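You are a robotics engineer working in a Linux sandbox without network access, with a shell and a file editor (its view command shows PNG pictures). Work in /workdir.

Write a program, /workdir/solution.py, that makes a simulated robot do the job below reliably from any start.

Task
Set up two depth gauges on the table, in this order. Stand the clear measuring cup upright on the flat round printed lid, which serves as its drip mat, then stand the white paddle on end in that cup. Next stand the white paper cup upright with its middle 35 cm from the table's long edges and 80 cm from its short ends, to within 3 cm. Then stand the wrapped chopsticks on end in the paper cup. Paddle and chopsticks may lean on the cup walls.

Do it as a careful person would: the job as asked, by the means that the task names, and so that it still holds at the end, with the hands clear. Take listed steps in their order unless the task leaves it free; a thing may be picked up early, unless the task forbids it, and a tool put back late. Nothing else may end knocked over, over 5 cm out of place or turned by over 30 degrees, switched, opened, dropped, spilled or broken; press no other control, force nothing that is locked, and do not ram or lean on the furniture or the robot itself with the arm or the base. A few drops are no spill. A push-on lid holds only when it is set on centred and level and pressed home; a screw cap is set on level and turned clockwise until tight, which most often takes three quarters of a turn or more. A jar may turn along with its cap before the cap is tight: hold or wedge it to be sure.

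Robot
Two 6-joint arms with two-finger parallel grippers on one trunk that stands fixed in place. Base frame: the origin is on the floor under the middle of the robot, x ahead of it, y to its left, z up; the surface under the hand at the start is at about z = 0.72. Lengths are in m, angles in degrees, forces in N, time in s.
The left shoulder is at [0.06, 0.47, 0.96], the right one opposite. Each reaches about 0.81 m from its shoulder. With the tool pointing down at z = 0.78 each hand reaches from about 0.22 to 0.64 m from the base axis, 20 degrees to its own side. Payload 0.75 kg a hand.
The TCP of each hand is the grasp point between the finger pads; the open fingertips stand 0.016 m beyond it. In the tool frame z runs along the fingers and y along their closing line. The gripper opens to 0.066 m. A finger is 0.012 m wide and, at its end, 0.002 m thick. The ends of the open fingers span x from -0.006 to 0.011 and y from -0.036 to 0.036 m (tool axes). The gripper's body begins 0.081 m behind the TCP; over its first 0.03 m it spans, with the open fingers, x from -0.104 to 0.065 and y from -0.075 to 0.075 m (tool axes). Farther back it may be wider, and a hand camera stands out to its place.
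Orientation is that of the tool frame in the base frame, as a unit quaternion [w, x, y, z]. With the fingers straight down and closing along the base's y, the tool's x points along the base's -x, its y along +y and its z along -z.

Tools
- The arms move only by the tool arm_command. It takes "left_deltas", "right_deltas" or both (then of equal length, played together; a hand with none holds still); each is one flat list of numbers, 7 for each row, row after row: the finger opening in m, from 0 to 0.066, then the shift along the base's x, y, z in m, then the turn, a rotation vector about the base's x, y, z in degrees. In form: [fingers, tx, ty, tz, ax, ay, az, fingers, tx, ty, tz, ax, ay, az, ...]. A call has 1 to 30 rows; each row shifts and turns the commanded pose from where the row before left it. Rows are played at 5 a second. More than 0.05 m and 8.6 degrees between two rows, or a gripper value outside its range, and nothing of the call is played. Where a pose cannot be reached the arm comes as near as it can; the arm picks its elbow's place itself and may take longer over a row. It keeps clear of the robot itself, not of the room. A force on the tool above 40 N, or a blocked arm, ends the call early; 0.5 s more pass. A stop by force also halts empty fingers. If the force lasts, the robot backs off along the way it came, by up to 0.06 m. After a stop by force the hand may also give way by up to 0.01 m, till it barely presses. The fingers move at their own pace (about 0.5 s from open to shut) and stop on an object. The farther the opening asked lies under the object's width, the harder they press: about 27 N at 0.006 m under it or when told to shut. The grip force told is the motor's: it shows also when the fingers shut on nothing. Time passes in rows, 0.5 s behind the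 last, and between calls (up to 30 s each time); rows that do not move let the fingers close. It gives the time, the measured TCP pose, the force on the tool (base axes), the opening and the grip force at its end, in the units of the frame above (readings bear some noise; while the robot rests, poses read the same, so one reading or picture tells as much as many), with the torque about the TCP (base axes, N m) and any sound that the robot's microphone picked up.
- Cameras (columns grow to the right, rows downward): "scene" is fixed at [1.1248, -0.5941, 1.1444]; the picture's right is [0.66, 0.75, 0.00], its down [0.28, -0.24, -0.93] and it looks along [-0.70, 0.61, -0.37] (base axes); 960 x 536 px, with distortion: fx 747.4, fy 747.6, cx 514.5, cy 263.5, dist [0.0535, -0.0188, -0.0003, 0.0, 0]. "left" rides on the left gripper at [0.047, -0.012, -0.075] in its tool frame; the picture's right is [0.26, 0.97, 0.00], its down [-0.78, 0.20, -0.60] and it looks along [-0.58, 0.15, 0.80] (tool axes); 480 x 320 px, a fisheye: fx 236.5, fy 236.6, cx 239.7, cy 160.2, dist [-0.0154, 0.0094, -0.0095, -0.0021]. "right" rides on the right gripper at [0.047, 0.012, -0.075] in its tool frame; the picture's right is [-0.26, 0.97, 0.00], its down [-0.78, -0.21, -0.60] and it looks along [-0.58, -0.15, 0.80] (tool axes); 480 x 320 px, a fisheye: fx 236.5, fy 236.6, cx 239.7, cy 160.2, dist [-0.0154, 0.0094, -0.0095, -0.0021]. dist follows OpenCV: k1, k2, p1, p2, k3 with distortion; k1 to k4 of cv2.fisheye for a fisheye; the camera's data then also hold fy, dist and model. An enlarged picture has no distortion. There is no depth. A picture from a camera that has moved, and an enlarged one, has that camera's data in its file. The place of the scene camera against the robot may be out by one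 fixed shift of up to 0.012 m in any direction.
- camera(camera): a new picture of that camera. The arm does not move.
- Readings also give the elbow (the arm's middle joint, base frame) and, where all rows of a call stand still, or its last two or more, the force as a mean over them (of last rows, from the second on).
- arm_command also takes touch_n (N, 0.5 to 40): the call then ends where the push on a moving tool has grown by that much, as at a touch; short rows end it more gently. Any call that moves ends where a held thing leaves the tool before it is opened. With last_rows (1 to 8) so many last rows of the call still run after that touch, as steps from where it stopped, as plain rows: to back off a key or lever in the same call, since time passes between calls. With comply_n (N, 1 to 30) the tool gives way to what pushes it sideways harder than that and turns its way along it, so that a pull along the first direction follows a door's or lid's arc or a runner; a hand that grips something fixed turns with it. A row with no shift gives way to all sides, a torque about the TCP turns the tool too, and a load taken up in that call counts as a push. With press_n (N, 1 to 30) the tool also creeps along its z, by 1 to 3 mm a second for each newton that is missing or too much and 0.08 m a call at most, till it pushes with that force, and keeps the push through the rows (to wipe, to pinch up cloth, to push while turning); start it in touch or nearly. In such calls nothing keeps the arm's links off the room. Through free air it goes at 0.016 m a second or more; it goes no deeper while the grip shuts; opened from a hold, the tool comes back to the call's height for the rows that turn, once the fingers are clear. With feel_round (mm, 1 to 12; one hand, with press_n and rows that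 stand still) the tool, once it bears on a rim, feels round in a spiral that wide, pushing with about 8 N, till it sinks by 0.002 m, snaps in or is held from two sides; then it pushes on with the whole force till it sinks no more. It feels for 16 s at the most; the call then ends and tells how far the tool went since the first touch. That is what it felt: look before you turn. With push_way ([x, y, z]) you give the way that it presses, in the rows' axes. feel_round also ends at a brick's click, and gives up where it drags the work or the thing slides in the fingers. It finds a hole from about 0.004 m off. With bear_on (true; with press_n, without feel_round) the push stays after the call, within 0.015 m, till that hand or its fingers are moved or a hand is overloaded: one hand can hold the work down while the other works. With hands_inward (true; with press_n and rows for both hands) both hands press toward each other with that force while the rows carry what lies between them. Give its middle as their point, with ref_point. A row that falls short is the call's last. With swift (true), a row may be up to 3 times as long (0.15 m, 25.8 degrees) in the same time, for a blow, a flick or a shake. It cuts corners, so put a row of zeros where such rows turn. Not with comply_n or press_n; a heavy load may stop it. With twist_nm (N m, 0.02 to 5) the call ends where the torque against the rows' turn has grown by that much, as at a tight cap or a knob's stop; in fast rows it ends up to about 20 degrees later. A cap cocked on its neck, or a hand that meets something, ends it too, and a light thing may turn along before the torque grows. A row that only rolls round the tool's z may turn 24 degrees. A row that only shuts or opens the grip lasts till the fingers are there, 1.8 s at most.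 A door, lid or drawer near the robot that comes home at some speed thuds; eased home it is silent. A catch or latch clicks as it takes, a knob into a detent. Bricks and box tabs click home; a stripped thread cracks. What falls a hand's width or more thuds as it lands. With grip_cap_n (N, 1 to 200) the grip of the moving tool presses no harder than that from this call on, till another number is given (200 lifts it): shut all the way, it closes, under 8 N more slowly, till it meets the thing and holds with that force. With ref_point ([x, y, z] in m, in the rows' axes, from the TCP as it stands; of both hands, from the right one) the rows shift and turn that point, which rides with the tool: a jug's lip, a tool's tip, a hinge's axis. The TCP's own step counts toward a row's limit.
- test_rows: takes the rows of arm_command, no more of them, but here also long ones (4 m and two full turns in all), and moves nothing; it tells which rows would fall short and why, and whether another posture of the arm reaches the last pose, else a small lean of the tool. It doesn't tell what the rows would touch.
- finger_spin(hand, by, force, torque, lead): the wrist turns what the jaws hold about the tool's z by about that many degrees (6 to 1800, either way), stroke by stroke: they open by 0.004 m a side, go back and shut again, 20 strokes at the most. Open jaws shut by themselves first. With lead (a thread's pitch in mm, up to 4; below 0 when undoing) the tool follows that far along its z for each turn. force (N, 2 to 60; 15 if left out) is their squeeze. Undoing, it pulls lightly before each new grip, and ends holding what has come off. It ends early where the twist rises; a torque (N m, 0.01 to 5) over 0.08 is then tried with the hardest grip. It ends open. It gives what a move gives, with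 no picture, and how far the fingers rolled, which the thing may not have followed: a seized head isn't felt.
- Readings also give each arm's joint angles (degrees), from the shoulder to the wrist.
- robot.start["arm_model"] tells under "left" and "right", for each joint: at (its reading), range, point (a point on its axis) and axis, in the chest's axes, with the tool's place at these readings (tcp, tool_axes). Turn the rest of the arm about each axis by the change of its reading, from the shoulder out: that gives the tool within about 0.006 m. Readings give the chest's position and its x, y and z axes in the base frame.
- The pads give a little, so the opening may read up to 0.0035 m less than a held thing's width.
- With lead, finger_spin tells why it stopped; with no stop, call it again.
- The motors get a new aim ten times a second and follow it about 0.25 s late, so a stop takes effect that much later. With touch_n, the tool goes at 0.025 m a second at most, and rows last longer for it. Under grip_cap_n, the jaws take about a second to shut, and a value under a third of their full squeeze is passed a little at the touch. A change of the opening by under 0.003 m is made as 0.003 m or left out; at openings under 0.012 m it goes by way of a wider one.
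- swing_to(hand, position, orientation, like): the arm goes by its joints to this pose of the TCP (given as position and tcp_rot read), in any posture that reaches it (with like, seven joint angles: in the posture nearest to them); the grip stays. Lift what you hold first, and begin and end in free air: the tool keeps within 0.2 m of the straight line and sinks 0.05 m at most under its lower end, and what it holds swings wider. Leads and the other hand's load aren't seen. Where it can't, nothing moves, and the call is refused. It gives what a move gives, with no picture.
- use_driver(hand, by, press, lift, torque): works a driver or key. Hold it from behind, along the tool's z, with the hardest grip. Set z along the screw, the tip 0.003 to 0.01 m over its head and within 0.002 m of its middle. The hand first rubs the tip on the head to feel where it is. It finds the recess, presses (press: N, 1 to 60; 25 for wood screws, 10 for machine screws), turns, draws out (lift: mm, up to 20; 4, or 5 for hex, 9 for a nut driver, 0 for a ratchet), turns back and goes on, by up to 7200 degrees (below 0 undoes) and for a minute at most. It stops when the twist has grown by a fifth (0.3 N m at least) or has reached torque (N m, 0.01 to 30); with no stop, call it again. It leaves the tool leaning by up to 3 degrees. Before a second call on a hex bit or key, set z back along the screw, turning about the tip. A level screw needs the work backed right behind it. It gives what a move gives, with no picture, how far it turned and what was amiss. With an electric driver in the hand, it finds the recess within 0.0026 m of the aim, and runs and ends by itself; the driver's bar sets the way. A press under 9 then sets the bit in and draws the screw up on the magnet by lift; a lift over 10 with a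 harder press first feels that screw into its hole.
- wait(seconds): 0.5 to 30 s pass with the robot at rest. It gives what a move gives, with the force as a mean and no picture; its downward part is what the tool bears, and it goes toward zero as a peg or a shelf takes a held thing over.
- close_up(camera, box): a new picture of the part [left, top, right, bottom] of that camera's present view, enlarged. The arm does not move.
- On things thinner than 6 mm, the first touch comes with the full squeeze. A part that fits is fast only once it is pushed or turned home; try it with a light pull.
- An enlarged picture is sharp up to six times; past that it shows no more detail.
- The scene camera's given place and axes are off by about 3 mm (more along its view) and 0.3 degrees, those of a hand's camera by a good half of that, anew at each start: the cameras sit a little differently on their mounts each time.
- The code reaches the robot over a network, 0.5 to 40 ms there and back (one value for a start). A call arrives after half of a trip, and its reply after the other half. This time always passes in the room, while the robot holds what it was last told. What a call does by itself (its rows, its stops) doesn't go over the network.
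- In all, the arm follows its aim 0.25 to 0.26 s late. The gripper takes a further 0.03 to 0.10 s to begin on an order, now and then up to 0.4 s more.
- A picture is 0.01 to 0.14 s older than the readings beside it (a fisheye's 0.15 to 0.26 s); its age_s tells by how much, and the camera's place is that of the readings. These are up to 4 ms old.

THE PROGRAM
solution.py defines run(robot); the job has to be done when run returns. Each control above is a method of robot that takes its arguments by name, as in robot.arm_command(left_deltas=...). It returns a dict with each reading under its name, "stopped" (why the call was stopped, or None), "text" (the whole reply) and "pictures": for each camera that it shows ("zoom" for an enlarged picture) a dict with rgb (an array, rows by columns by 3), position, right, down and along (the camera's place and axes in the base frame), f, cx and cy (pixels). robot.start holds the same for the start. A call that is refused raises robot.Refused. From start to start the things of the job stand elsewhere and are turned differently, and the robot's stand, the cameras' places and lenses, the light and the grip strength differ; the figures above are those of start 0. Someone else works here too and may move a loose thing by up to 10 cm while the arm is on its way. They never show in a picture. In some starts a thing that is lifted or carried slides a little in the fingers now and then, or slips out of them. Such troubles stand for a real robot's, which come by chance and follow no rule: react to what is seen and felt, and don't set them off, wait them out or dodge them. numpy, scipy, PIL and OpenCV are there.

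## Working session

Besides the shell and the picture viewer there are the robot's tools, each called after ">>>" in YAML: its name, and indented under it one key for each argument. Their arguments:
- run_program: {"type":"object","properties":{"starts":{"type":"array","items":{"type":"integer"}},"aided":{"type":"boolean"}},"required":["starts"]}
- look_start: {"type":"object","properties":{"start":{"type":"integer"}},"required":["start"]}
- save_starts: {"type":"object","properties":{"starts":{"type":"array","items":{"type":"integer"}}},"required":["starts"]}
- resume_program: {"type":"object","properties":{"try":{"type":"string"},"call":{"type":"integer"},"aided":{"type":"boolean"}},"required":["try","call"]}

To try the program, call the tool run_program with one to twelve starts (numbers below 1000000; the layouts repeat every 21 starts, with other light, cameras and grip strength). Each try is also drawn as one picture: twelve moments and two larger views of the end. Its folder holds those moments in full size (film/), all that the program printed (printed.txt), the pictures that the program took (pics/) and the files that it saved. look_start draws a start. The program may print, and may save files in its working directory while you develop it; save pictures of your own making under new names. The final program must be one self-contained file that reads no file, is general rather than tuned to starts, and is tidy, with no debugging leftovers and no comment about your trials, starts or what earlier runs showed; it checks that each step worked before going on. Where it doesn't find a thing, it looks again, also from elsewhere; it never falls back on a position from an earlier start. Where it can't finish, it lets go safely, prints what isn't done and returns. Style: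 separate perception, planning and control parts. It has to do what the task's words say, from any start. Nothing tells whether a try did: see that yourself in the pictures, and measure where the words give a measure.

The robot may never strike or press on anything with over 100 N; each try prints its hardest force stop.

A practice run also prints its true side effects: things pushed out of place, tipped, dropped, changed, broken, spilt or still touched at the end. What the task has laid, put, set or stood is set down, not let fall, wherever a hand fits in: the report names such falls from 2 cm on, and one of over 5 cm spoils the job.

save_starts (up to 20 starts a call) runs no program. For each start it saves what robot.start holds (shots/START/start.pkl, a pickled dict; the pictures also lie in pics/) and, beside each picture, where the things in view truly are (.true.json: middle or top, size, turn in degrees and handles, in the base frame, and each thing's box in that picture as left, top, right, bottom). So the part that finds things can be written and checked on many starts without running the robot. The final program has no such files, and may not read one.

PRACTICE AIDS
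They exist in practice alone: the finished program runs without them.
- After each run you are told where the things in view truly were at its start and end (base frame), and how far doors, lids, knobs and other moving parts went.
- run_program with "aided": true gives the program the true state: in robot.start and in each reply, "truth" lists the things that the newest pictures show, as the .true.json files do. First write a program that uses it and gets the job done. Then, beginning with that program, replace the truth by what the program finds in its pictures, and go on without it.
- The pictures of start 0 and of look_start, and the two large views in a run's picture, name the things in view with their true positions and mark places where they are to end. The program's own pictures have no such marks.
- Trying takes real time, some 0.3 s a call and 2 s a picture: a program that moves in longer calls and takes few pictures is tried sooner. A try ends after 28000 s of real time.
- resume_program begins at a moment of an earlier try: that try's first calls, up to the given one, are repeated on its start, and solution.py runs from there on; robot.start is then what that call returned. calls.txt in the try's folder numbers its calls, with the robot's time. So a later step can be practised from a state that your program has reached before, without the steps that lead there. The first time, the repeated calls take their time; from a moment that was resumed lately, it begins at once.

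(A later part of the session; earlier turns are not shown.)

```bash
cd /workdir && ls && wc -l parts/*.py && cat parts/a_head.py parts/b_things.py parts/c_kin.py
```

```text
dev
parts
parts_v007
parts_v010
pics
runs
shots
solution.py
start0
  114 parts/a_head.py
  118 parts/b_things.py
   65 parts/c_kin.py
  253 parts/d_picture.py
  211 parts/e_belief.py
  148 parts/f_eyes.py
  304 parts/g_plan.py
  127 parts/h_arm.py
  229 parts/i_job.py
 1569 total
"""Set up two depth gauges: a paddle in a measuring cup on a lid, and chopsticks
in a paper cup in the middle of the table.

Perception fits the things' outlines to the edges in pictures. Every fit feeds one
Kalman filter, which holds the things' poses and the errors of arms and cameras.
Planning chooses grasps and clear paths. Control plays them on the soft arms.
The job does the steps in their order and checks each one by sight.

Poses are 4 x 4 matrices, lengths are in metres and angles in radians.
"""
from collections import Counter, namedtuple
from contextlib import suppress
from enum import IntEnum
from functools import cached_property
from itertools import chain, product

import cv2
import numpy as np
from scipy.ndimage import binary_fill_holes
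from scipy.spatial import KDTree
from scipy.spatial.transform import Rotation

SIDES = ("left", "right")
CAMERAS = ("scene", *SIDES)
X, Y, Z = 0, 1, 2
DEG = np.pi / 180
TABLE_Z = 0.72


class Setback(Exception):
    """An action did not work out; the step has to look again and start over."""


def other_side(side):
    return SIDES[1 - SIDES.index(side)]


# ======================================================================================
# Geometry
# ======================================================================================

def shift(x=0.0, y=0.0, z=0.0):
    """Translation(s); the arguments broadcast."""
    offset = np.stack(np.broadcast_arrays(x, y, z), -1)
    pose = np.tile(np.eye(4), offset.shape[:-1] + (1, 1))
    pose[..., :3, 3] = offset
    return pose


def turn(axis, angle):
    """Rotation(s) about a coordinate axis."""
    pose = np.tile(np.eye(4), np.shape(angle) + (1, 1))
    i, j = (axis + 1) % 3, (axis + 2) % 3
    pose[..., i, i] = pose[..., j, j] = np.cos(angle)
    pose[..., j, i] = np.sin(angle)
    pose[..., i, j] = -np.sin(angle)
    return pose


def nudge(step):
    """Pose(s) from six numbers each: a shift and a rotation vector."""
    step = np.asarray(step, float)
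    pose = shift(step[..., 0], step[..., 1], step[..., 2])
    pose[..., :3, :3] = Rotation.from_rotvec(step[..., 3:]).as_matrix()
    return pose


def step_between(start, end):
    """The six numbers with start @ nudge(step) == end."""
    change = np.linalg.inv(start) @ end
    return np.r_[change[:3, 3], Rotation.from_matrix(change[:3, :3]).as_rotvec()]


def moved(pose, points):
    """Points (n x 3) carried by pose(s)."""
    return points @ np.swapaxes(pose[..., :3, :3], -1, -2) + pose[..., None, :3, 3]


def length(vectors):
    return np.linalg.norm(vectors, axis=-1)


def unit(vectors):
    return vectors / (length(vectors)[..., None] + 1e-12)


def heading(vector):
    return np.arctan2(vector[..., 1], vector[..., 0])


def lowest(points):
    return points[points[:, Z].argmin()]


def grid(*axes):
    """All combinations of the values, as one array for each axis."""
    return [values.ravel() for values in np.meshgrid(*axes, indexing="ij")]


def scatter(shifts, degrees, pivot=np.eye(4)):
    """Covariance of a pose's nudge, from standard deviations along and about a pivot's axes."""
    axes = pivot[:3, :3].T
    ways = np.block([[axes, np.zeros((3, 3))], [np.cross(pivot[:3, 3], axes), axes]])
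    ways *= np.r_[shifts, np.multiply(degrees, DEG)][:, None]
    return ways.T @ ways


def ring(radius, z, count):
    """Points on a level circle, and its tangents there."""
    angle = np.linspace(0, 2 * np.pi, count, endpoint=False)
    cos, sin = np.cos(angle), np.sin(angle)
    return np.c_[radius * cos, radius * sin, np.full(count, z)], np.c_[-sin, cos, 0 * cos]


# ======================================================================================
# The things. outline(eye) gives points and tangents of the edges seen from a place,
# body holds points all over a thing, and tinted those that bear its telling tint.
# The fingers come down on it with its opening, and read within grip_widths on it.
# ======================================================================================

class Cup:
    """An open cone; its origin is the middle of its foot."""
    is_round = True
    floor = 0.004
    opening, grip_widths = 0.028, (0.0005, 0.012)

    def __init__(self, name, foot, top, height, tint):
        self.name, self.foot, self.top, self.height, self.tint = name, foot, top, height, tint
        self.slope = np.arctan2(top - foot, height)
        self.body = np.vstack([ring(self.radius_at(z), z, 12)[0] for z in (0, height / 2, height)])
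        band = ring(foot, 0.004, 24)[0]
        self.tinted = band[band[:, X] > foot / 2]

    def radius_at(self, z):
        return self.foot + (self.top - self.foot) * z / self.height

    def outline(self, eye):
        toward = unit(eye * [1, 1, 0])
        grazing = self.radius_at(eye[Z]) / (length(eye[:2]) + 1e-9)
        rim, foot = ring(self.top, self.height, 56), ring(self.foot, 0, 40)
        near = foot[0] @ toward > grazing * self.foot
        points, tangents = [rim[0], foot[0][near]], [rim[1], foot[1][near]]
        if abs(grazing) < 1:
            z = np.linspace(0.05, 0.95, 18) * self.height
            for angle in heading(eye) + np.arccos(grazing) * np.array([-1, 1]):
                line = np.c_[np.outer(self.radius_at(z), [np.cos(angle), np.sin(angle)]), z]
                points.append(line)
                tangents.append(np.tile(unit(line[1] - line[0]), (len(z), 1)))
        return np.vstack(points), np.vstack(tangents)


class Lid:
    """A flat disc with a printed ring; its origin is the middle of its underside."""
    name, is_round, tint = "lid", True, "green"
    radius, height = 0.05, 0.006
    body = ring(radius, height, 12)[0]
    tinted = ring(0.0393, height, 24)[0]

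    def outline(self, eye):
        foot = ring(self.radius, 0, 40)
        near = foot[0] @ eye > self.radius ** 2
        edges = [ring(radius, self.height, 40) for radius in (0.038, 0.0405, 0.048)]
        edges.append((foot[0][near], foot[1][near]))
        return tuple(np.vstack(part) for part in zip(*edges))


class Stick:
    """A flat thing, mirror-symmetric about its x axis; z runs from 0 to its height."""
    is_round = False
    opening = 0.044

    def __init__(self, name, profile, height, tint, tinted, seams=(), reversible=False):
        self.name, self.height, self.tint = name, height, tint
        self.reversible = reversible    # it can be held by either end and stood on either
        self.half_length, self.half_width = np.max(profile, axis=0)
        handle = 2 * profile[0][1]
        self.grip_widths = (handle - 0.005, handle + 0.005)
        self.tinted = np.linspace([tinted[0], 0, height], [tinted[1], 0, height], 12)
        self.seams = np.transpose(grid(seams, np.linspace(-0.4, 0.4, 6) * handle, 0))
        side = np.c_[profile, np.zeros(len(profile))]
        bends = np.vstack([side * [1, -1, 1], side[::-1]])
        points, tangents = [], []
        for start, way in zip(bends, np.roll(bends, -1, axis=0) - bends):
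            count = round(length(way / [0.005, 0.002, 1]))      # the ends weigh more
            points += [start + way * (i + 0.5) / count for i in range(count)]
            tangents += [unit(way)] * count
        self.border, self.tangents = np.array(points), np.array(tangents)
        self.body = self.border[::5] + [0, 0, height / 2]

    def outline(self, eye):
        facing = np.sum(np.cross(self.tangents, [0, 0, 1]) * (eye - self.border), axis=1) > 0
        upper, lower = facing | (eye[Z] > self.height), facing | (eye[Z] < 0)
        up = np.array([0, 0, self.height])
        points = [self.border[upper] + up, self.border[lower], self.seams + up * (eye[Z] > 0)]
        across = np.tile([0, 1, 0], (len(self.seams), 1))
        return np.vstack(points), np.vstack([self.tangents[upper], self.tangents[lower], across])

    def leaning_poses(self, cup, wall_gap=0.0, rim_gap=0.0):
        """Poses in a cup, all the way round, from the foot of the wall to the opposite rim."""
        azimuth, face, end = grid(np.arange(0, 360, 10), [0, 180], [0] + [180] * self.reversible)
        foot = cup.foot - 0.002 - 0.35 * self.half_width - wall_gap
        lean = np.arctan2(foot + cup.top - 0.007 - rim_gap, cup.height - cup.floor)
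        return (turn(Z, azimuth * DEG) @ shift(-foot, 0, cup.floor + self.height * np.sin(lean) / 2)
                @ turn(Y, lean) @ turn(Z, face * DEG) @ turn(Y, np.pi / 2)
                @ shift(-self.half_length, 0, -self.height / 2) @ turn(Z, end * DEG))


class Table:
    """The table top; its origin is its middle. The edge under the robot's deck is left out."""
    name, height = "table", 0.0
    half_size = np.array([0.35, 0.8])

    def outline(self, eye):
        x, y = self.half_size
        bends = np.array([[0.05 - x, -y, 0], [x, -y, 0], [x, y, 0], [0.05 - x, y, 0]])
        edges = [np.linspace(start, end, 50) for start, end in zip(bends, bends[1:])]
        return np.vstack(edges), np.repeat(unit(np.diff(bends, axis=0)), 50, axis=0)


TABLE, LID = Table(), Lid()
MEASURING_CUP = Cup("measuring cup", foot=0.0322, top=0.0393, height=0.09, tint="clear")
PAPER_CUP = Cup("paper cup", foot=0.0335, top=0.0453, height=0.105, tint="green")
PADDLE = Stick("paddle", [(-0.11, 0.009), (0.03, 0.009), (0.03, 0.0115), (0.05, 0.027),
                          (0.092, 0.027), (0.101, 0.024), (0.107, 0.018), (0.11, 0.009)],
               height=0.008, tint="cream", tinted=(-0.1, 0.1))
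CHOPSTICKS = Stick("chopsticks", [(-0.105, 0.006), (-0.025, 0.006), (-0.025, 0.0072),
                                  (0.105, 0.0072)],
                   height=0.005, tint="wood", tinted=(-0.1, -0.03), seams=[-0.025], reversible=True)
CUPS = (PAPER_CUP, MEASURING_CUP)
THINGS = (PAPER_CUP, LID, MEASURING_CUP, PADDLE, CHOPSTICKS)    # in the order of searching


# ======================================================================================
# The arms' geometry
# ======================================================================================

class Linkage:
    """Kinematics of one arm: waist, shoulder, elbow and a roll-pitch-roll wrist."""
    USED = [0, 1, 3, 4, 5, 6]

    def __init__(self, start, side):
        self.side, model = side, start["arm_model"][side]
        shoulder, elbow, wrist = np.array(model["point"])[[1, 3, 5]]
        self.base = shoulder + start["chest position"]
        self.upper, self.fore = length(elbow - shoulder), length(wrist - elbow)
        self.tool = length(model["tcp"] - wrist)
        mirror = np.sign(model["axis"][0][Z])
        self.signs = np.array([mirror, 1, 1, mirror, 1, mirror])
        self.limits = np.array(model["range"])[self.USED].T * DEG
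        waist, lift = self._angles(model["at"])[:2]
        outward = (elbow - shoulder) @ [np.cos(waist), np.sin(waist), 0]
        self.crank = np.arctan2(outward, elbow[Z] - shoulder[Z]) - lift

    def _angles(self, reading):
        return np.array(reading)[self.USED] * self.signs * DEG

    def read(self, reply):
        """The joints in a reply; its TCP position tells them finer than its angles do."""
        joints = self._angles(reply[f"{self.side}_joint angles"])
        pose = self.tcp(joints)
        pose[:3, 3] = reply[f"{self.side}_position"]
        finer = self.solve(pose)
        return finer if np.abs(finer - joints).max() < DEG else joints

    def frames(self, joints):
        """Frames at the shoulder, elbow, wrist and TCP; each z runs along the arm."""
        q = np.moveaxis(np.asarray(joints), -1, 0)
        shoulder = shift(*self.base) @ turn(Z, q[0]) @ turn(Y, q[1] + self.crank)
        elbow = shoulder @ shift(z=self.upper) @ turn(Y, q[2] - self.crank)
        wrist = elbow @ shift(z=self.fore) @ turn(Z, q[3]) @ turn(Y, q[4])
        return shoulder, elbow, wrist, wrist @ turn(Z, q[5]) @ shift(z=self.tool)

    def tcp(self, joints):
        return self.frames(joints)[-1]

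    def solve(self, pose):
        """Joints for TCP pose(s), elbow up and wrist bent down; NaN out of reach."""
        wrist = pose[..., :3, 3] - pose[..., :3, Z] * self.tool - self.base
        cos = (length(wrist) ** 2 - self.upper ** 2 - self.fore ** 2) / (2 * self.upper * self.fore)
        bend = np.arccos(np.where(np.abs(cos) < 1, cos, np.nan))
        lift = (np.arctan2(length(wrist[..., :2]), wrist[..., Z])
                - np.arctan2(self.fore * np.sin(bend), self.upper + self.fore * cos))
        rest = turn(Y, -lift - bend) @ turn(Z, -heading(wrist)) @ pose
        return np.stack([heading(wrist), lift - self.crank, bend + self.crank,
                         heading(rest[..., :3, Z]), np.arccos(np.clip(rest[..., Z, Z], -1, 1)),
                         np.arctan2(rest[..., Z, Y], -rest[..., Z, X])], -1)

    def levers(self, joints):
        """The lever that weight at the hand has on each joint."""
        shoulder, elbow, wrist, tcp = self.frames(joints)
        load = moved(tcp, np.array([[-0.02, 0, -0.09]]))[..., 0, :]
        axes = [(shoulder, Y), (elbow, Y), (elbow, Z), (wrist, Y), (wrist, Z)]
        levers = [np.cross(frame[..., :3, axis], load - frame[..., :3, 3])[..., Z]
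                  for frame, axis in axes]
        return np.stack([0 * levers[0]] + levers, -1)
```

```bash
cd /workdir && cat parts/d_picture.py parts/e_belief.py
```

```text
# ======================================================================================
# Perception: pictures and outline fitting
# ======================================================================================

class Picture:
    """One picture with its lens and its edges, indexed by direction."""
    BINS = 12

    def __init__(self, camera, data, white=None, finest_focal=np.inf):
        self.camera, self.white = camera, white
        self.pose = shift(*data["position"])
        axes = np.array([data["right"], data["down"], data["along"]]).T
        self.pose[:3, :3] = Rotation.from_matrix(axes).as_matrix()
        self.focal = np.array([data["f"], data.get("fy", data["f"])], float)
        self.centre = np.array([data["cx"], data["cy"]], float) - 0.5
        self.lens, self.distortion = data.get("model"), data.get("dist")
        rgb = np.asarray(data["rgb"], np.float32)
        scale = finest_focal / self.focal[0]
        if scale < 1:
            rgb = cv2.resize(rgb, None, fx=scale, fy=scale, interpolation=cv2.INTER_AREA)
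            self.focal, self.centre = self.focal * scale, (self.centre + 0.5) * scale - 0.5
        self.rgb, self.size = rgb, np.array(rgb.shape[1::-1])

    @cached_property
    def dark(self):
        """Where the robot's black parts are."""
        grey = cv2.GaussianBlur(self.rgb, (0, 0), 1).max(axis=2)
        return grey < 0.38 * np.percentile(grey, 90)

    @cached_property
    def hidden(self):
        """Where no edge can be expected. A hand's own fingers are always in front."""
        grow = cv2.erode if self.camera == "scene" else cv2.dilate
        return grow(np.uint8(self.dark), np.ones((5, 5))) > 0

    @cached_property
    def edges(self):
        """Edge mask and edge normals; brightness and hue count by their own grain."""
        mix = np.float32([[1 / 3, 1 / 3, 1 / 3], [1, 0, -1], [-0.5, 1, -0.5]])
        smooth = cv2.GaussianBlur(self.rgb @ mix.T, (0, 0), 1.0)
        smooth[..., 1:] = cv2.GaussianBlur(smooth[..., 1:], (0, 0), 0.8)
        dx, dy = (cv2.Sobel(smooth, cv2.CV_32F, *order) / 8 for order in ((1, 0), (0, 1)))
        grain = np.percentile(np.hypot(dx, dy)[~self.dark], 30, axis=0)
        grain = np.float32(np.clip(grain, [0.22, 0.12, 0.12], [0.6, 0.35, 0.35]))
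        dx, dy = dx / grain, dy / grain
        xx, yy, xy = (dx * dx).sum(2), (dy * dy).sum(2), (dx * dy).sum(2)
        contrast = np.sqrt((xx + yy + np.hypot(xx - yy, 2 * xy)) / 2)
        contrast -= 0.7 * cv2.morphologyEx(contrast, cv2.MORPH_OPEN, np.ones((9, 9)))  # shading
        normal = np.arctan2(cv2.blur(2 * xy, (3, 3)), cv2.blur(xx - yy, (3, 3))) / 2
        dx, dy = (np.int16(20 * contrast * part(normal)) for part in (np.cos, np.sin))
        return (cv2.Canny(dx, dy, 20 * 3.0, 20 * 5.0, L2gradient=True) > 0) & ~self.hidden, normal

    @cached_property
    def nearest_edge(self):
        return self._index(self.edges[0])

    @cached_property
    def nearest_border(self):
        """Like nearest_edge, for the edges round the table top alone."""
        whole = np.uint8(binary_fill_holes(self.top))
        rim = cv2.morphologyEx(whole, cv2.MORPH_GRADIENT, np.ones((13, 13)))
        return self._index(self.edges[0] & (rim > 0))

    def _index(self, edges):
        """For each direction and pixel, the nearest of these edges that runs that way."""
        index = []
        for angle in np.arange(self.BINS, dtype=np.float32) * np.pi / self.BINS:
            alike = edges & (np.abs(np.cos(self.edges[1] - angle)) > np.cos(20 * DEG))
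            alike[0, 0] = True
            label = cv2.distanceTransformWithLabels(
                np.uint8(~alike), cv2.DIST_L2, 5, labelType=cv2.DIST_LABEL_PIXEL)[1]
            index.append(np.int16(np.argwhere(alike)[:, ::-1])[label - 1])
        return np.array(index)

    @cached_property
    def top(self):
        """The bare table top: the plain, pale areas that lie before the robot."""
        plain = cv2.erode(np.uint8(~(self.edges[0] | self.dark)), np.ones((7, 7)))
        plain &= np.ptp(self.rgb, axis=2) < 0.24 * self.rgb.max(axis=2) + 0.2 * np.maximum(
            self.rgb[..., 2] - self.rgb[..., 0], 0)
        count, areas = cv2.connectedComponents(plain)
        before = np.transpose(grid(np.arange(0.3, 0.72, 0.02), np.arange(-0.6, 0.6, 0.02), TABLE_Z))
        cells, inside = self.cells(self.project(moved(np.linalg.inv(self.pose), before)))
        votes = np.bincount(areas[cells][inside], minlength=count)
        votes[0] = 0
        return (votes > max(3, 0.1 * votes.max()))[areas]

    def table_colour(self):
        return np.median(self.rgb[self.top if self.top.any() else ~self.dark], axis=0)

    @cached_property
    def tints(self):
        """Where each tint is, judged against the camera's white."""
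        logs = np.log((cv2.GaussianBlur(self.rgb, (0, 0), 0.7) + 8) / (self.white + 8))
        red, green, blue = np.moveaxis(logs, -1, 0)
        return {"green": cv2.dilate(np.uint8(green - red > 0.07), np.ones((5, 5))),
                "wood": red - blue > 0.18, "cream": (red - blue > 0.015) & (red - blue < 0.18),
                "clear": np.abs(green - red) < 0.07}

    def tint(self, thing, poses):
        """How much of its tint a thing would show at pose(s) in the camera's frame."""
        cells = self.cells(self.project(moved(poses, thing.tinted)))[0]
        return self.tints[thing.tint][cells].mean(-1)

    def project(self, points):
        """Pixels of points given in the camera's frame."""
        k = self.distortion
        x, y, z = np.moveaxis(points, -1, 0)
        if self.lens == "fisheye":
            off_axis = np.hypot(x, y) + 1e-9
            angle = np.minimum(np.arctan2(off_axis, z), 1.4)
            scale = angle * np.polyval([*k[3::-1], 1], angle ** 2) / off_axis
        else:
            scale = 1 / np.maximum(z, 1e-3)
            if self.lens is not None:
                squared = np.minimum((x * x + y * y) * scale ** 2, 2)
                scale = scale * np.polyval([k[4], k[1], k[0], 1], squared)
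        return np.stack([x * scale, y * scale], -1) * self.focal + self.centre

    def cells(self, pixels):
        """Array indices of pixels, and which of them lie in the picture."""
        kept = np.clip(pixels, 2, self.size - 3)
        column, row = np.moveaxis((kept + 0.5).astype(int), -1, 0)
        return (row, column), (kept == pixels).all(-1)


class Fit:
    """The best match of a thing's outline near an expected pose in the camera's frame.

    spread is the covariance of that pose's error, as a nudge. Afterwards: pose is the
    fitted pose, seen the share of the outline in view, support the share of that which
    lies on edges, and surprise the squared Mahalanobis distance from the expectation.
    information and pull are the edges' evidence on the nudge, in information form.
    """
    TOLERANCE = 2.0
    INDEPENDENT_EDGES = 14

    def __init__(self, picture, thing, expected, spread, covered=False, guesses=1000):
        self.picture, self.expected, self.hidden = picture, expected, picture.hidden | covered
        self.index = picture.nearest_border if thing is TABLE else picture.nearest_edge
        self.outline = thing.outline(np.linalg.inv(expected)[:3, 3])
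        self.prior = np.linalg.inv(spread + 1e-10 * np.eye(6))
        self.stretch = length(project_outline(picture, expected, *self.outline)[1]).mean()
        steps = np.random.default_rng(0).multivariate_normal(np.zeros(6), 1.7 * spread, guesses)
        steps[0] = 0
        pixels, _, _, gaps, visible = self._match(steps)
        strays = length(pixels - pixels[0])[visible > 0]
        tolerance = np.clip(np.median(strays) / 3 if strays.size else 0, 3, 14)
        steps = steps[np.argsort(-self._merit(steps, gaps, visible, tolerance))[:guesses // 50]]
        for width in np.geomspace(tolerance, self.TOLERANCE, 7):
            steps = self._improve(steps, width)[0]
        merit = self._merit(steps, *self._match(steps)[3:], self.TOLERANCE)
        step = steps[[np.argmax(merit)]]
        self.outline = thing.outline(np.linalg.inv(expected @ nudge(step[0]))[:3, 3])
        for _ in range(4):
            step, information, pull = self._improve(step, self.TOLERANCE)
        gaps, visible = self._match(step)[3:]
        self.step, self.information, self.pull = step[0], information[0], pull[0]
        self.pose = expected @ nudge(self.step)
        self.seen = visible.mean()
        self.support = np.sum(visible * (gaps < self.TOLERANCE)) / max(visible.sum(), 1)
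        self.surprise = self.step @ self.prior @ self.step

    def surprise_under(self, spread):
        """How much the edges disagree with the expected pose, given that it is this sure."""
        return self.step @ np.linalg.solve(np.eye(6) + self.information @ spread, self.pull)

    def _match(self, steps):
        return match_edges(self.picture, self.index, self.hidden, self.expected @ nudge(steps),
                           self.outline, self.stretch)

    def _merit(self, steps, gaps, visible, tolerance):
        agreement = visible * (np.exp(-(gaps / tolerance) ** 2) - 0.35)
        surprise = np.einsum("ki,ij,kj->k", steps, self.prior, steps)
        return agreement.sum(1) / max(visible.sum(1).max(), 1) - 0.003 * surprise

    def _improve(self, steps, width):
        """One robust Gauss-Newton round for each of the steps."""
        pixels, normals, offsets, gaps, visible = self._match(steps)
        poses = self.expected @ nudge((steps[:, None] + 1e-5 * np.eye(6)).reshape(-1, 6))
        places = moved(poses.reshape(-1, 6, 4, 4), self.outline[0])
        slopes = np.einsum("kjnc,knc->knj", self.picture.project(places) - pixels[:, None],
                           normals) / 1e-5
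        weights = visible * np.exp(-(gaps / width) ** 2)
        weights *= np.minimum(self.INDEPENDENT_EDGES / (weights.sum(1, keepdims=True) + 1e-9), 0.3)
        weights /= (width / 4) ** 2 + (0.0004 * self.picture.focal[0] / length(places[:, 0])) ** 2
        information = np.einsum("kni,kn,knj->kij", slopes, weights, slopes)
        pull = (np.einsum("kni,kn->ki", slopes, weights * offsets)
                + np.einsum("kij,kj->ki", information, steps))
        return np.linalg.solve(information + self.prior, pull[..., None])[..., 0], information, pull


def project_outline(picture, poses, points, tangents):
    pixels = picture.project(moved(poses, points))
    return pixels, picture.project(moved(poses, points + 1e-4 * tangents)) - pixels


def match_edges(picture, index, hidden, poses, outline, least_stretch=0):
    """Lay an outline on a picture at each pose. Gives its pixels and normals, the way to
    the nearest like edge along the normal, the distance to it, and how much of the
    outline each point shows: nothing if it is out of view, else 1 on average, or less
    where the pose shrinks the outline under the least stretch."""
    pixels, along = project_outline(picture, poses, *outline)
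    stretch = length(along) + 1e-12
    normals = along[..., ::-1] * [1, -1] / stretch[..., None]
    bins = np.round(heading(normals) * picture.BINS / np.pi).astype(int) % picture.BINS
    cells, inside = picture.cells(pixels)
    way = index[(bins, *cells)] - pixels
    shares = stretch / np.maximum(stretch.mean(-1, keepdims=True), least_stretch)
    visible = shares * (inside & ~hidden[cells])
    return pixels, normals, np.sum(way * normals, -1), length(way), visible


def scan_table(picture, camera, table, thing):
    """Search the whole table for a thing. Gives likely poses, the best first."""
    spans = [np.arange(0.05 - half, half - 0.05, 0.007) for half in TABLE.half_size]
    spots = moved(table, np.transpose(grid(*spans, 0)))
    view = np.linalg.inv(camera)
    middles = moved(view, spots + [0, 0, thing.height / 2])
    cells, inside = picture.cells(picture.project(middles))
    scale = picture.focal[0] / length(middles)
    clear = cv2.distanceTransform(np.uint8(~picture.edges[0]), cv2.DIST_L2, 3)[cells]
    busy = inside & ~picture.dark[cells] & (clear < (0.04 if thing.is_round else 0.008) * scale)
    spots, scale = spots[busy], scale[busy, None]
    if not len(spots):
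        return []
    if thing.is_round:
        toward = camera[:3, 3] - spots
        eye = np.array([np.median(length(toward[:, :2])), 0, toward[0, Z]])
        yaws = [heading(toward)]
    else:
        eye, yaws = np.array([0, 0, 1.0]), np.arange(0, 360, 6) * DEG
    outline = [part[::3] for part in thing.outline(eye)]
    poses = np.array([shift(*spots.T) @ turn(Z, yaw) for yaw in yaws])
    merits = []
    for batch in view @ poses:
        gaps, visible = match_edges(picture, picture.nearest_edge, picture.hidden,
                                    batch, outline)[3:]
        merits.append(np.mean(visible * (np.exp(-(gaps / (0.006 * scale)) ** 2) - 0.35), 1))
    order = np.argsort(-np.ravel(merits))[:3000]
    poses, merits = poses.reshape(-1, 4, 4)[order], np.ravel(merits)[order]
    poses = poses[np.argsort(-merits - 0.25 * picture.tint(thing, view @ poses))]
    spread = np.diag([0.006, 0.006, 0.003, 0, 0, 0 if thing.is_round else 3 * DEG]) ** 2
    found = []
    while len(poses) and len(found) < 5:
        fit = Fit(picture, thing, view @ poses[0], spread, guesses=200)
        score = fit.seen * (fit.support - 0.35) + 0.25 * picture.tint(thing, fit.pose)
        found.append((score, camera @ fit.pose))
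        apart = length(poses[:, :3, 3] - poses[0, :3, 3]) > 0.025
        poses = poses[apart | (poses[:, :3, X] @ poses[0, :3, X] < 0.9)]
    return [pose for score, pose in sorted(found, key=lambda item: -item[0]) if score > 0.15]


# ======================================================================================
# Perception: what is believed about things, arms and cameras
# ======================================================================================

class Belief:
    """A Kalman filter over the things' poses and the errors of arms and cameras.

    An arm's error is an offset and a sag of each joint, a shift of its base, and a small
    rest at the hand that is forgotten as the posture changes. A thing's holder is a hand,
    the cup that it stands in, or None. Things that have not been seen where they are
    believed to be are in doubted.
    """
    ARM_ERRORS = {"offset": np.array([1.2, 1.2, 1.5, 3.0, 3.0, 3.0]) * DEG,
                  "sag": np.array([0, 1.5, 1.5, 5, 5, 15]) * DEG,
                  "base": [0.012] * 3,
                  "rest": [0.0015] * 3 + [0.4 * DEG] * 3,
                  "mount": [0.0015] * 3 + [0.2 * DEG] * 3}
    SCENE_ERROR = [0.007] * 3 + [0.3 * DEG] * 3
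    TABLE_ERROR = [0.07, 0.1, 0, 0, 0, 3 * DEG]

    def __init__(self, start):
        self.linkages = {side: Linkage(start, side) for side in SIDES}
        blocks = {"scene": self.SCENE_ERROR, TABLE: self.TABLE_ERROR}
        blocks.update(dict.fromkeys(THINGS, [0] * 6))
        blocks.update({(side, name): sigmas
                       for side in SIDES for name, sigmas in self.ARM_ERRORS.items()})
        ends = np.cumsum([len(sigmas) for sigmas in blocks.values()])
        self.at = {key: slice(end - len(blocks[key]), end) for key, end in zip(blocks, ends)}
        self.mean = np.zeros(ends[-1])
        self.cov = np.diag(np.concatenate(list(blocks.values())) ** 2)
        self.joints, self.doubted = {}, set(THINGS)
        self.anchor, self.holder = {TABLE: shift(0.52, 0, TABLE_Z)}, {TABLE: None}
        self.scene = Picture("scene", start["pictures"]["scene"])
        self.note_readings(start)
        for side in SIDES:
            self._trust_plain_posture(side)

    def _trust_plain_posture(self, side):
        """With the fingers pointing down, the TCP is read right to some millimetres."""
        linkage = self.linkages[side]
        read = shift(0.45, linkage.base[Y] / 2, 0.8) @ turn(Y, np.pi)
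        joints = linkage.solve(read)
        slopes = self._slopes(lambda state: self.hand(side, joints, state), [side])
        self._update(slopes, np.diag([1, 1, 1, 0, 0, 0]) / 0.005 ** 2, np.zeros(6))

    # -- poses -------------------------------------------------------------------------

    def _bend(self, side, joints, state):
        return (state[self.at[side, "offset"]]
                + state[self.at[side, "sag"]] * self.linkages[side].levers(joints))

    def hand(self, side, joints=None, state=None):
        """Where the TCP truly is at these joint readings."""
        joints = self.joints[side] if joints is None else joints
        state = self.mean if state is None else state
        tcp = self.linkages[side].tcp(joints + self._bend(side, joints, state))
        return shift(*state[self.at[side, "base"]]) @ tcp @ nudge(state[self.at[side, "rest"]])

    def joints_for(self, side, pose):
        """The joint readings at which the TCP truly is at the pose(s)."""
        tcp = (shift(*-self.mean[self.at[side, "base"]]) @ pose
               @ np.linalg.inv(nudge(self.mean[self.at[side, "rest"]])))
        joints = self.linkages[side].solve(tcp)
        return joints - self._bend(side, joints, self.mean)

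    def camera(self, picture, state=None):
        """Where the camera of a picture that was just taken truly is."""
        state = self.mean if state is None else state
        side = picture.camera
        if side == "scene":
            return picture.pose @ nudge(state[self.at["scene"]])
        mount = np.linalg.inv(self.linkages[side].tcp(self.joints[side])) @ picture.pose
        return self.hand(side, state=state) @ mount @ nudge(state[self.at[side, "mount"]])

    def pose(self, thing, state=None):
        state = self.mean if state is None else state
        frame = self._frame(self.holder[thing], state)
        return frame @ self.anchor[thing] @ nudge(state[self.at[thing]])

    def _frame(self, holder, state=None):
        if holder in SIDES:
            return self.hand(holder, state=state)
        return self.pose(holder, state) if holder else np.eye(4)

    def points(self, thing):
        return moved(self.pose(thing), thing.body)

    def grasp(self, thing):
        """The TCP in the frame of the thing that it holds."""
        return np.linalg.inv(self.pose(thing)) @ self.hand(self.holder[thing])

    def knows(self, thing):
        return thing in self.holder

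    def rests(self, thing):
        return self.knows(thing) and not self.holder[thing]

    def load(self, side):
        """The thing in that hand, if any."""
        return next((thing for thing, holder in self.holder.items() if holder == side), None)

    def sigmas(self, thing):
        """Standard deviations of a thing's pose, in its own axes."""
        return np.sqrt(np.diag(self.cov)[self.at[thing]])

    def play(self, thing):
        """How a thing may shift unnoticed, as a covariance."""
        holder = self.holder[thing]
        if holder in CUPS:
            cup = np.linalg.inv(self.anchor[thing])
            return scatter([0.0015] * 3, [1.5, 1.5, 9], cup) + scatter([0, 0, 0], [12, 0, 0])
        if holder and thing.is_round:
            grasp = self.grasp(thing)
            return (scatter([0.004, 0.0007, 0.004], [1.5, 6, 1.5], grasp)
                    + scatter([0, 0, 0], [0, 0, 10], shift(*grasp[:3, 3])))
        if holder:
            return scatter([0.01, 0.0007, 0.003], [1, 10, 1.5], shift(self.grasp(thing)[X, 3]))
        if thing.is_round:
            return scatter([0.007, 0.007, 0.0005], [0, 0, 0])
        return scatter([0.015, 0.007, 0.0005], [0, 0, 4])

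    def distance(self, thing, point):
        """How far a point is from a thing's origin, seen from above."""
        return length(self.pose(thing)[:2, 3] - point[:2]) if self.knows(thing) else np.inf

    def cup_under(self, stick):
        foot = lowest(self.points(stick))
        return next((cup for cup in CUPS if self.distance(cup, foot) < cup.top), None)

    def grounded(self, thing, pose):
        """The pose set level on what is under it, the lid or the table."""
        on_lid = thing is not LID and self.distance(LID, pose[:3, 3]) < LID.radius
        return shift(*pose[:2, 3], TABLE_Z + on_lid * LID.height) @ turn(Z, heading(pose[:3, X]))

    def is_bare(self, points):
        """Whether the latest scene picture shows bare table at these points."""
        view = np.linalg.inv(self.camera(self.scene))
        cells, inside = self.scene.cells(self.scene.project(moved(view, points)))
        return inside & self.scene.top[cells]

    # -- changes -----------------------------------------------------------------------

    def note_readings(self, reply):
        for side in SIDES:
            joints = self.linkages[side].read(reply)
            kept = np.exp(-length(joints - self.joints.get(side, joints)) / (40 * DEG))
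            at = self.at[side, "rest"]
            self.mean[at] *= kept
            self.cov[at] *= kept
            self.cov[:, at] *= kept
            self.cov[at, at] += (1 - kept ** 2) * np.diag(self.ARM_ERRORS["rest"]) ** 2
            self.joints[side] = joints

    def assume(self, thing, pose, holder=None):
        """Forget all that is known of a thing and take it to be about at a pose."""
        at = self.at[thing]
        self.mean[at] = self.cov[at] = self.cov[:, at] = 0
        self.holder[thing], self.anchor[thing] = holder, np.linalg.inv(self._frame(holder)) @ pose
        self.loosen(thing)
        self.doubted.add(thing)

    def loosen(self, thing, leeway=1):
        """Allow for a thing having moved by so many times its play."""
        self.cov[self.at[thing], self.at[thing]] += leeway ** 2 * self.play(thing)

    def lean(self, stick, cup, pose):
        """A stick comes to rest in a cup, on the side that it leans to at a pose."""
        rests = self.pose(cup) @ stick.leaning_poses(cup)
        self.assume(stick, rests[np.argmax(rests[:, :3, X] @ pose[:3, X])], holder=cup)

    def let_go(self, thing):
        """A thing leaves the fingers and settles on what is under it."""
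        cup = None if thing.is_round else self.cup_under(thing)
        if cup:
            self.lean(thing, cup, self.pose(thing))
        else:
            self.assume(thing, self.grounded(thing, self.pose(thing)))

    def expect(self, picture, thing):
        """A thing's pose in a camera's frame, its covariance, and its slopes by the state."""
        def relative(state):
            return np.linalg.inv(self.camera(picture, state)) @ self.pose(thing, state)

        slopes = self._slopes(relative, [thing, picture.camera, self.holder[thing]])
        return relative(self.mean), slopes @ self.cov @ slopes.T, slopes

    def absorb(self, fit, slopes):
        """Take in a fit, allowing for the outline not being quite the thing's own."""
        misfit = np.diag([0.0005] * 3 + [0.15 * DEG] * 3) ** 2
        soften = np.linalg.inv(np.eye(6) + fit.information @ misfit)
        self._update(slopes, soften @ fit.information, soften @ fit.pull)

    def _update(self, slopes, information, pull):
        gain = self.cov @ slopes.T @ np.linalg.inv(
            np.eye(6) + information @ slopes @ self.cov @ slopes.T)
        self.mean = self.mean + gain @ pull
        cov = self.cov - gain @ information @ slopes @ self.cov
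        self.cov = (cov + cov.T) / 2

    def _slopes(self, pose_of, owners):
        """How a pose is nudged by each part of the state that belongs to the owners."""
        pose, slopes = pose_of(self.mean), np.zeros((6, len(self.mean)))
        for key, at in self.at.items():
            if (key[0] if isinstance(key, tuple) else key) in owners:
                for index in range(at.start, at.stop):
                    state = self.mean.copy()
                    state[index] += 1e-6
                    slopes[:, index] = step_between(pose, pose_of(state)) / 1e-6
        return slopes
```

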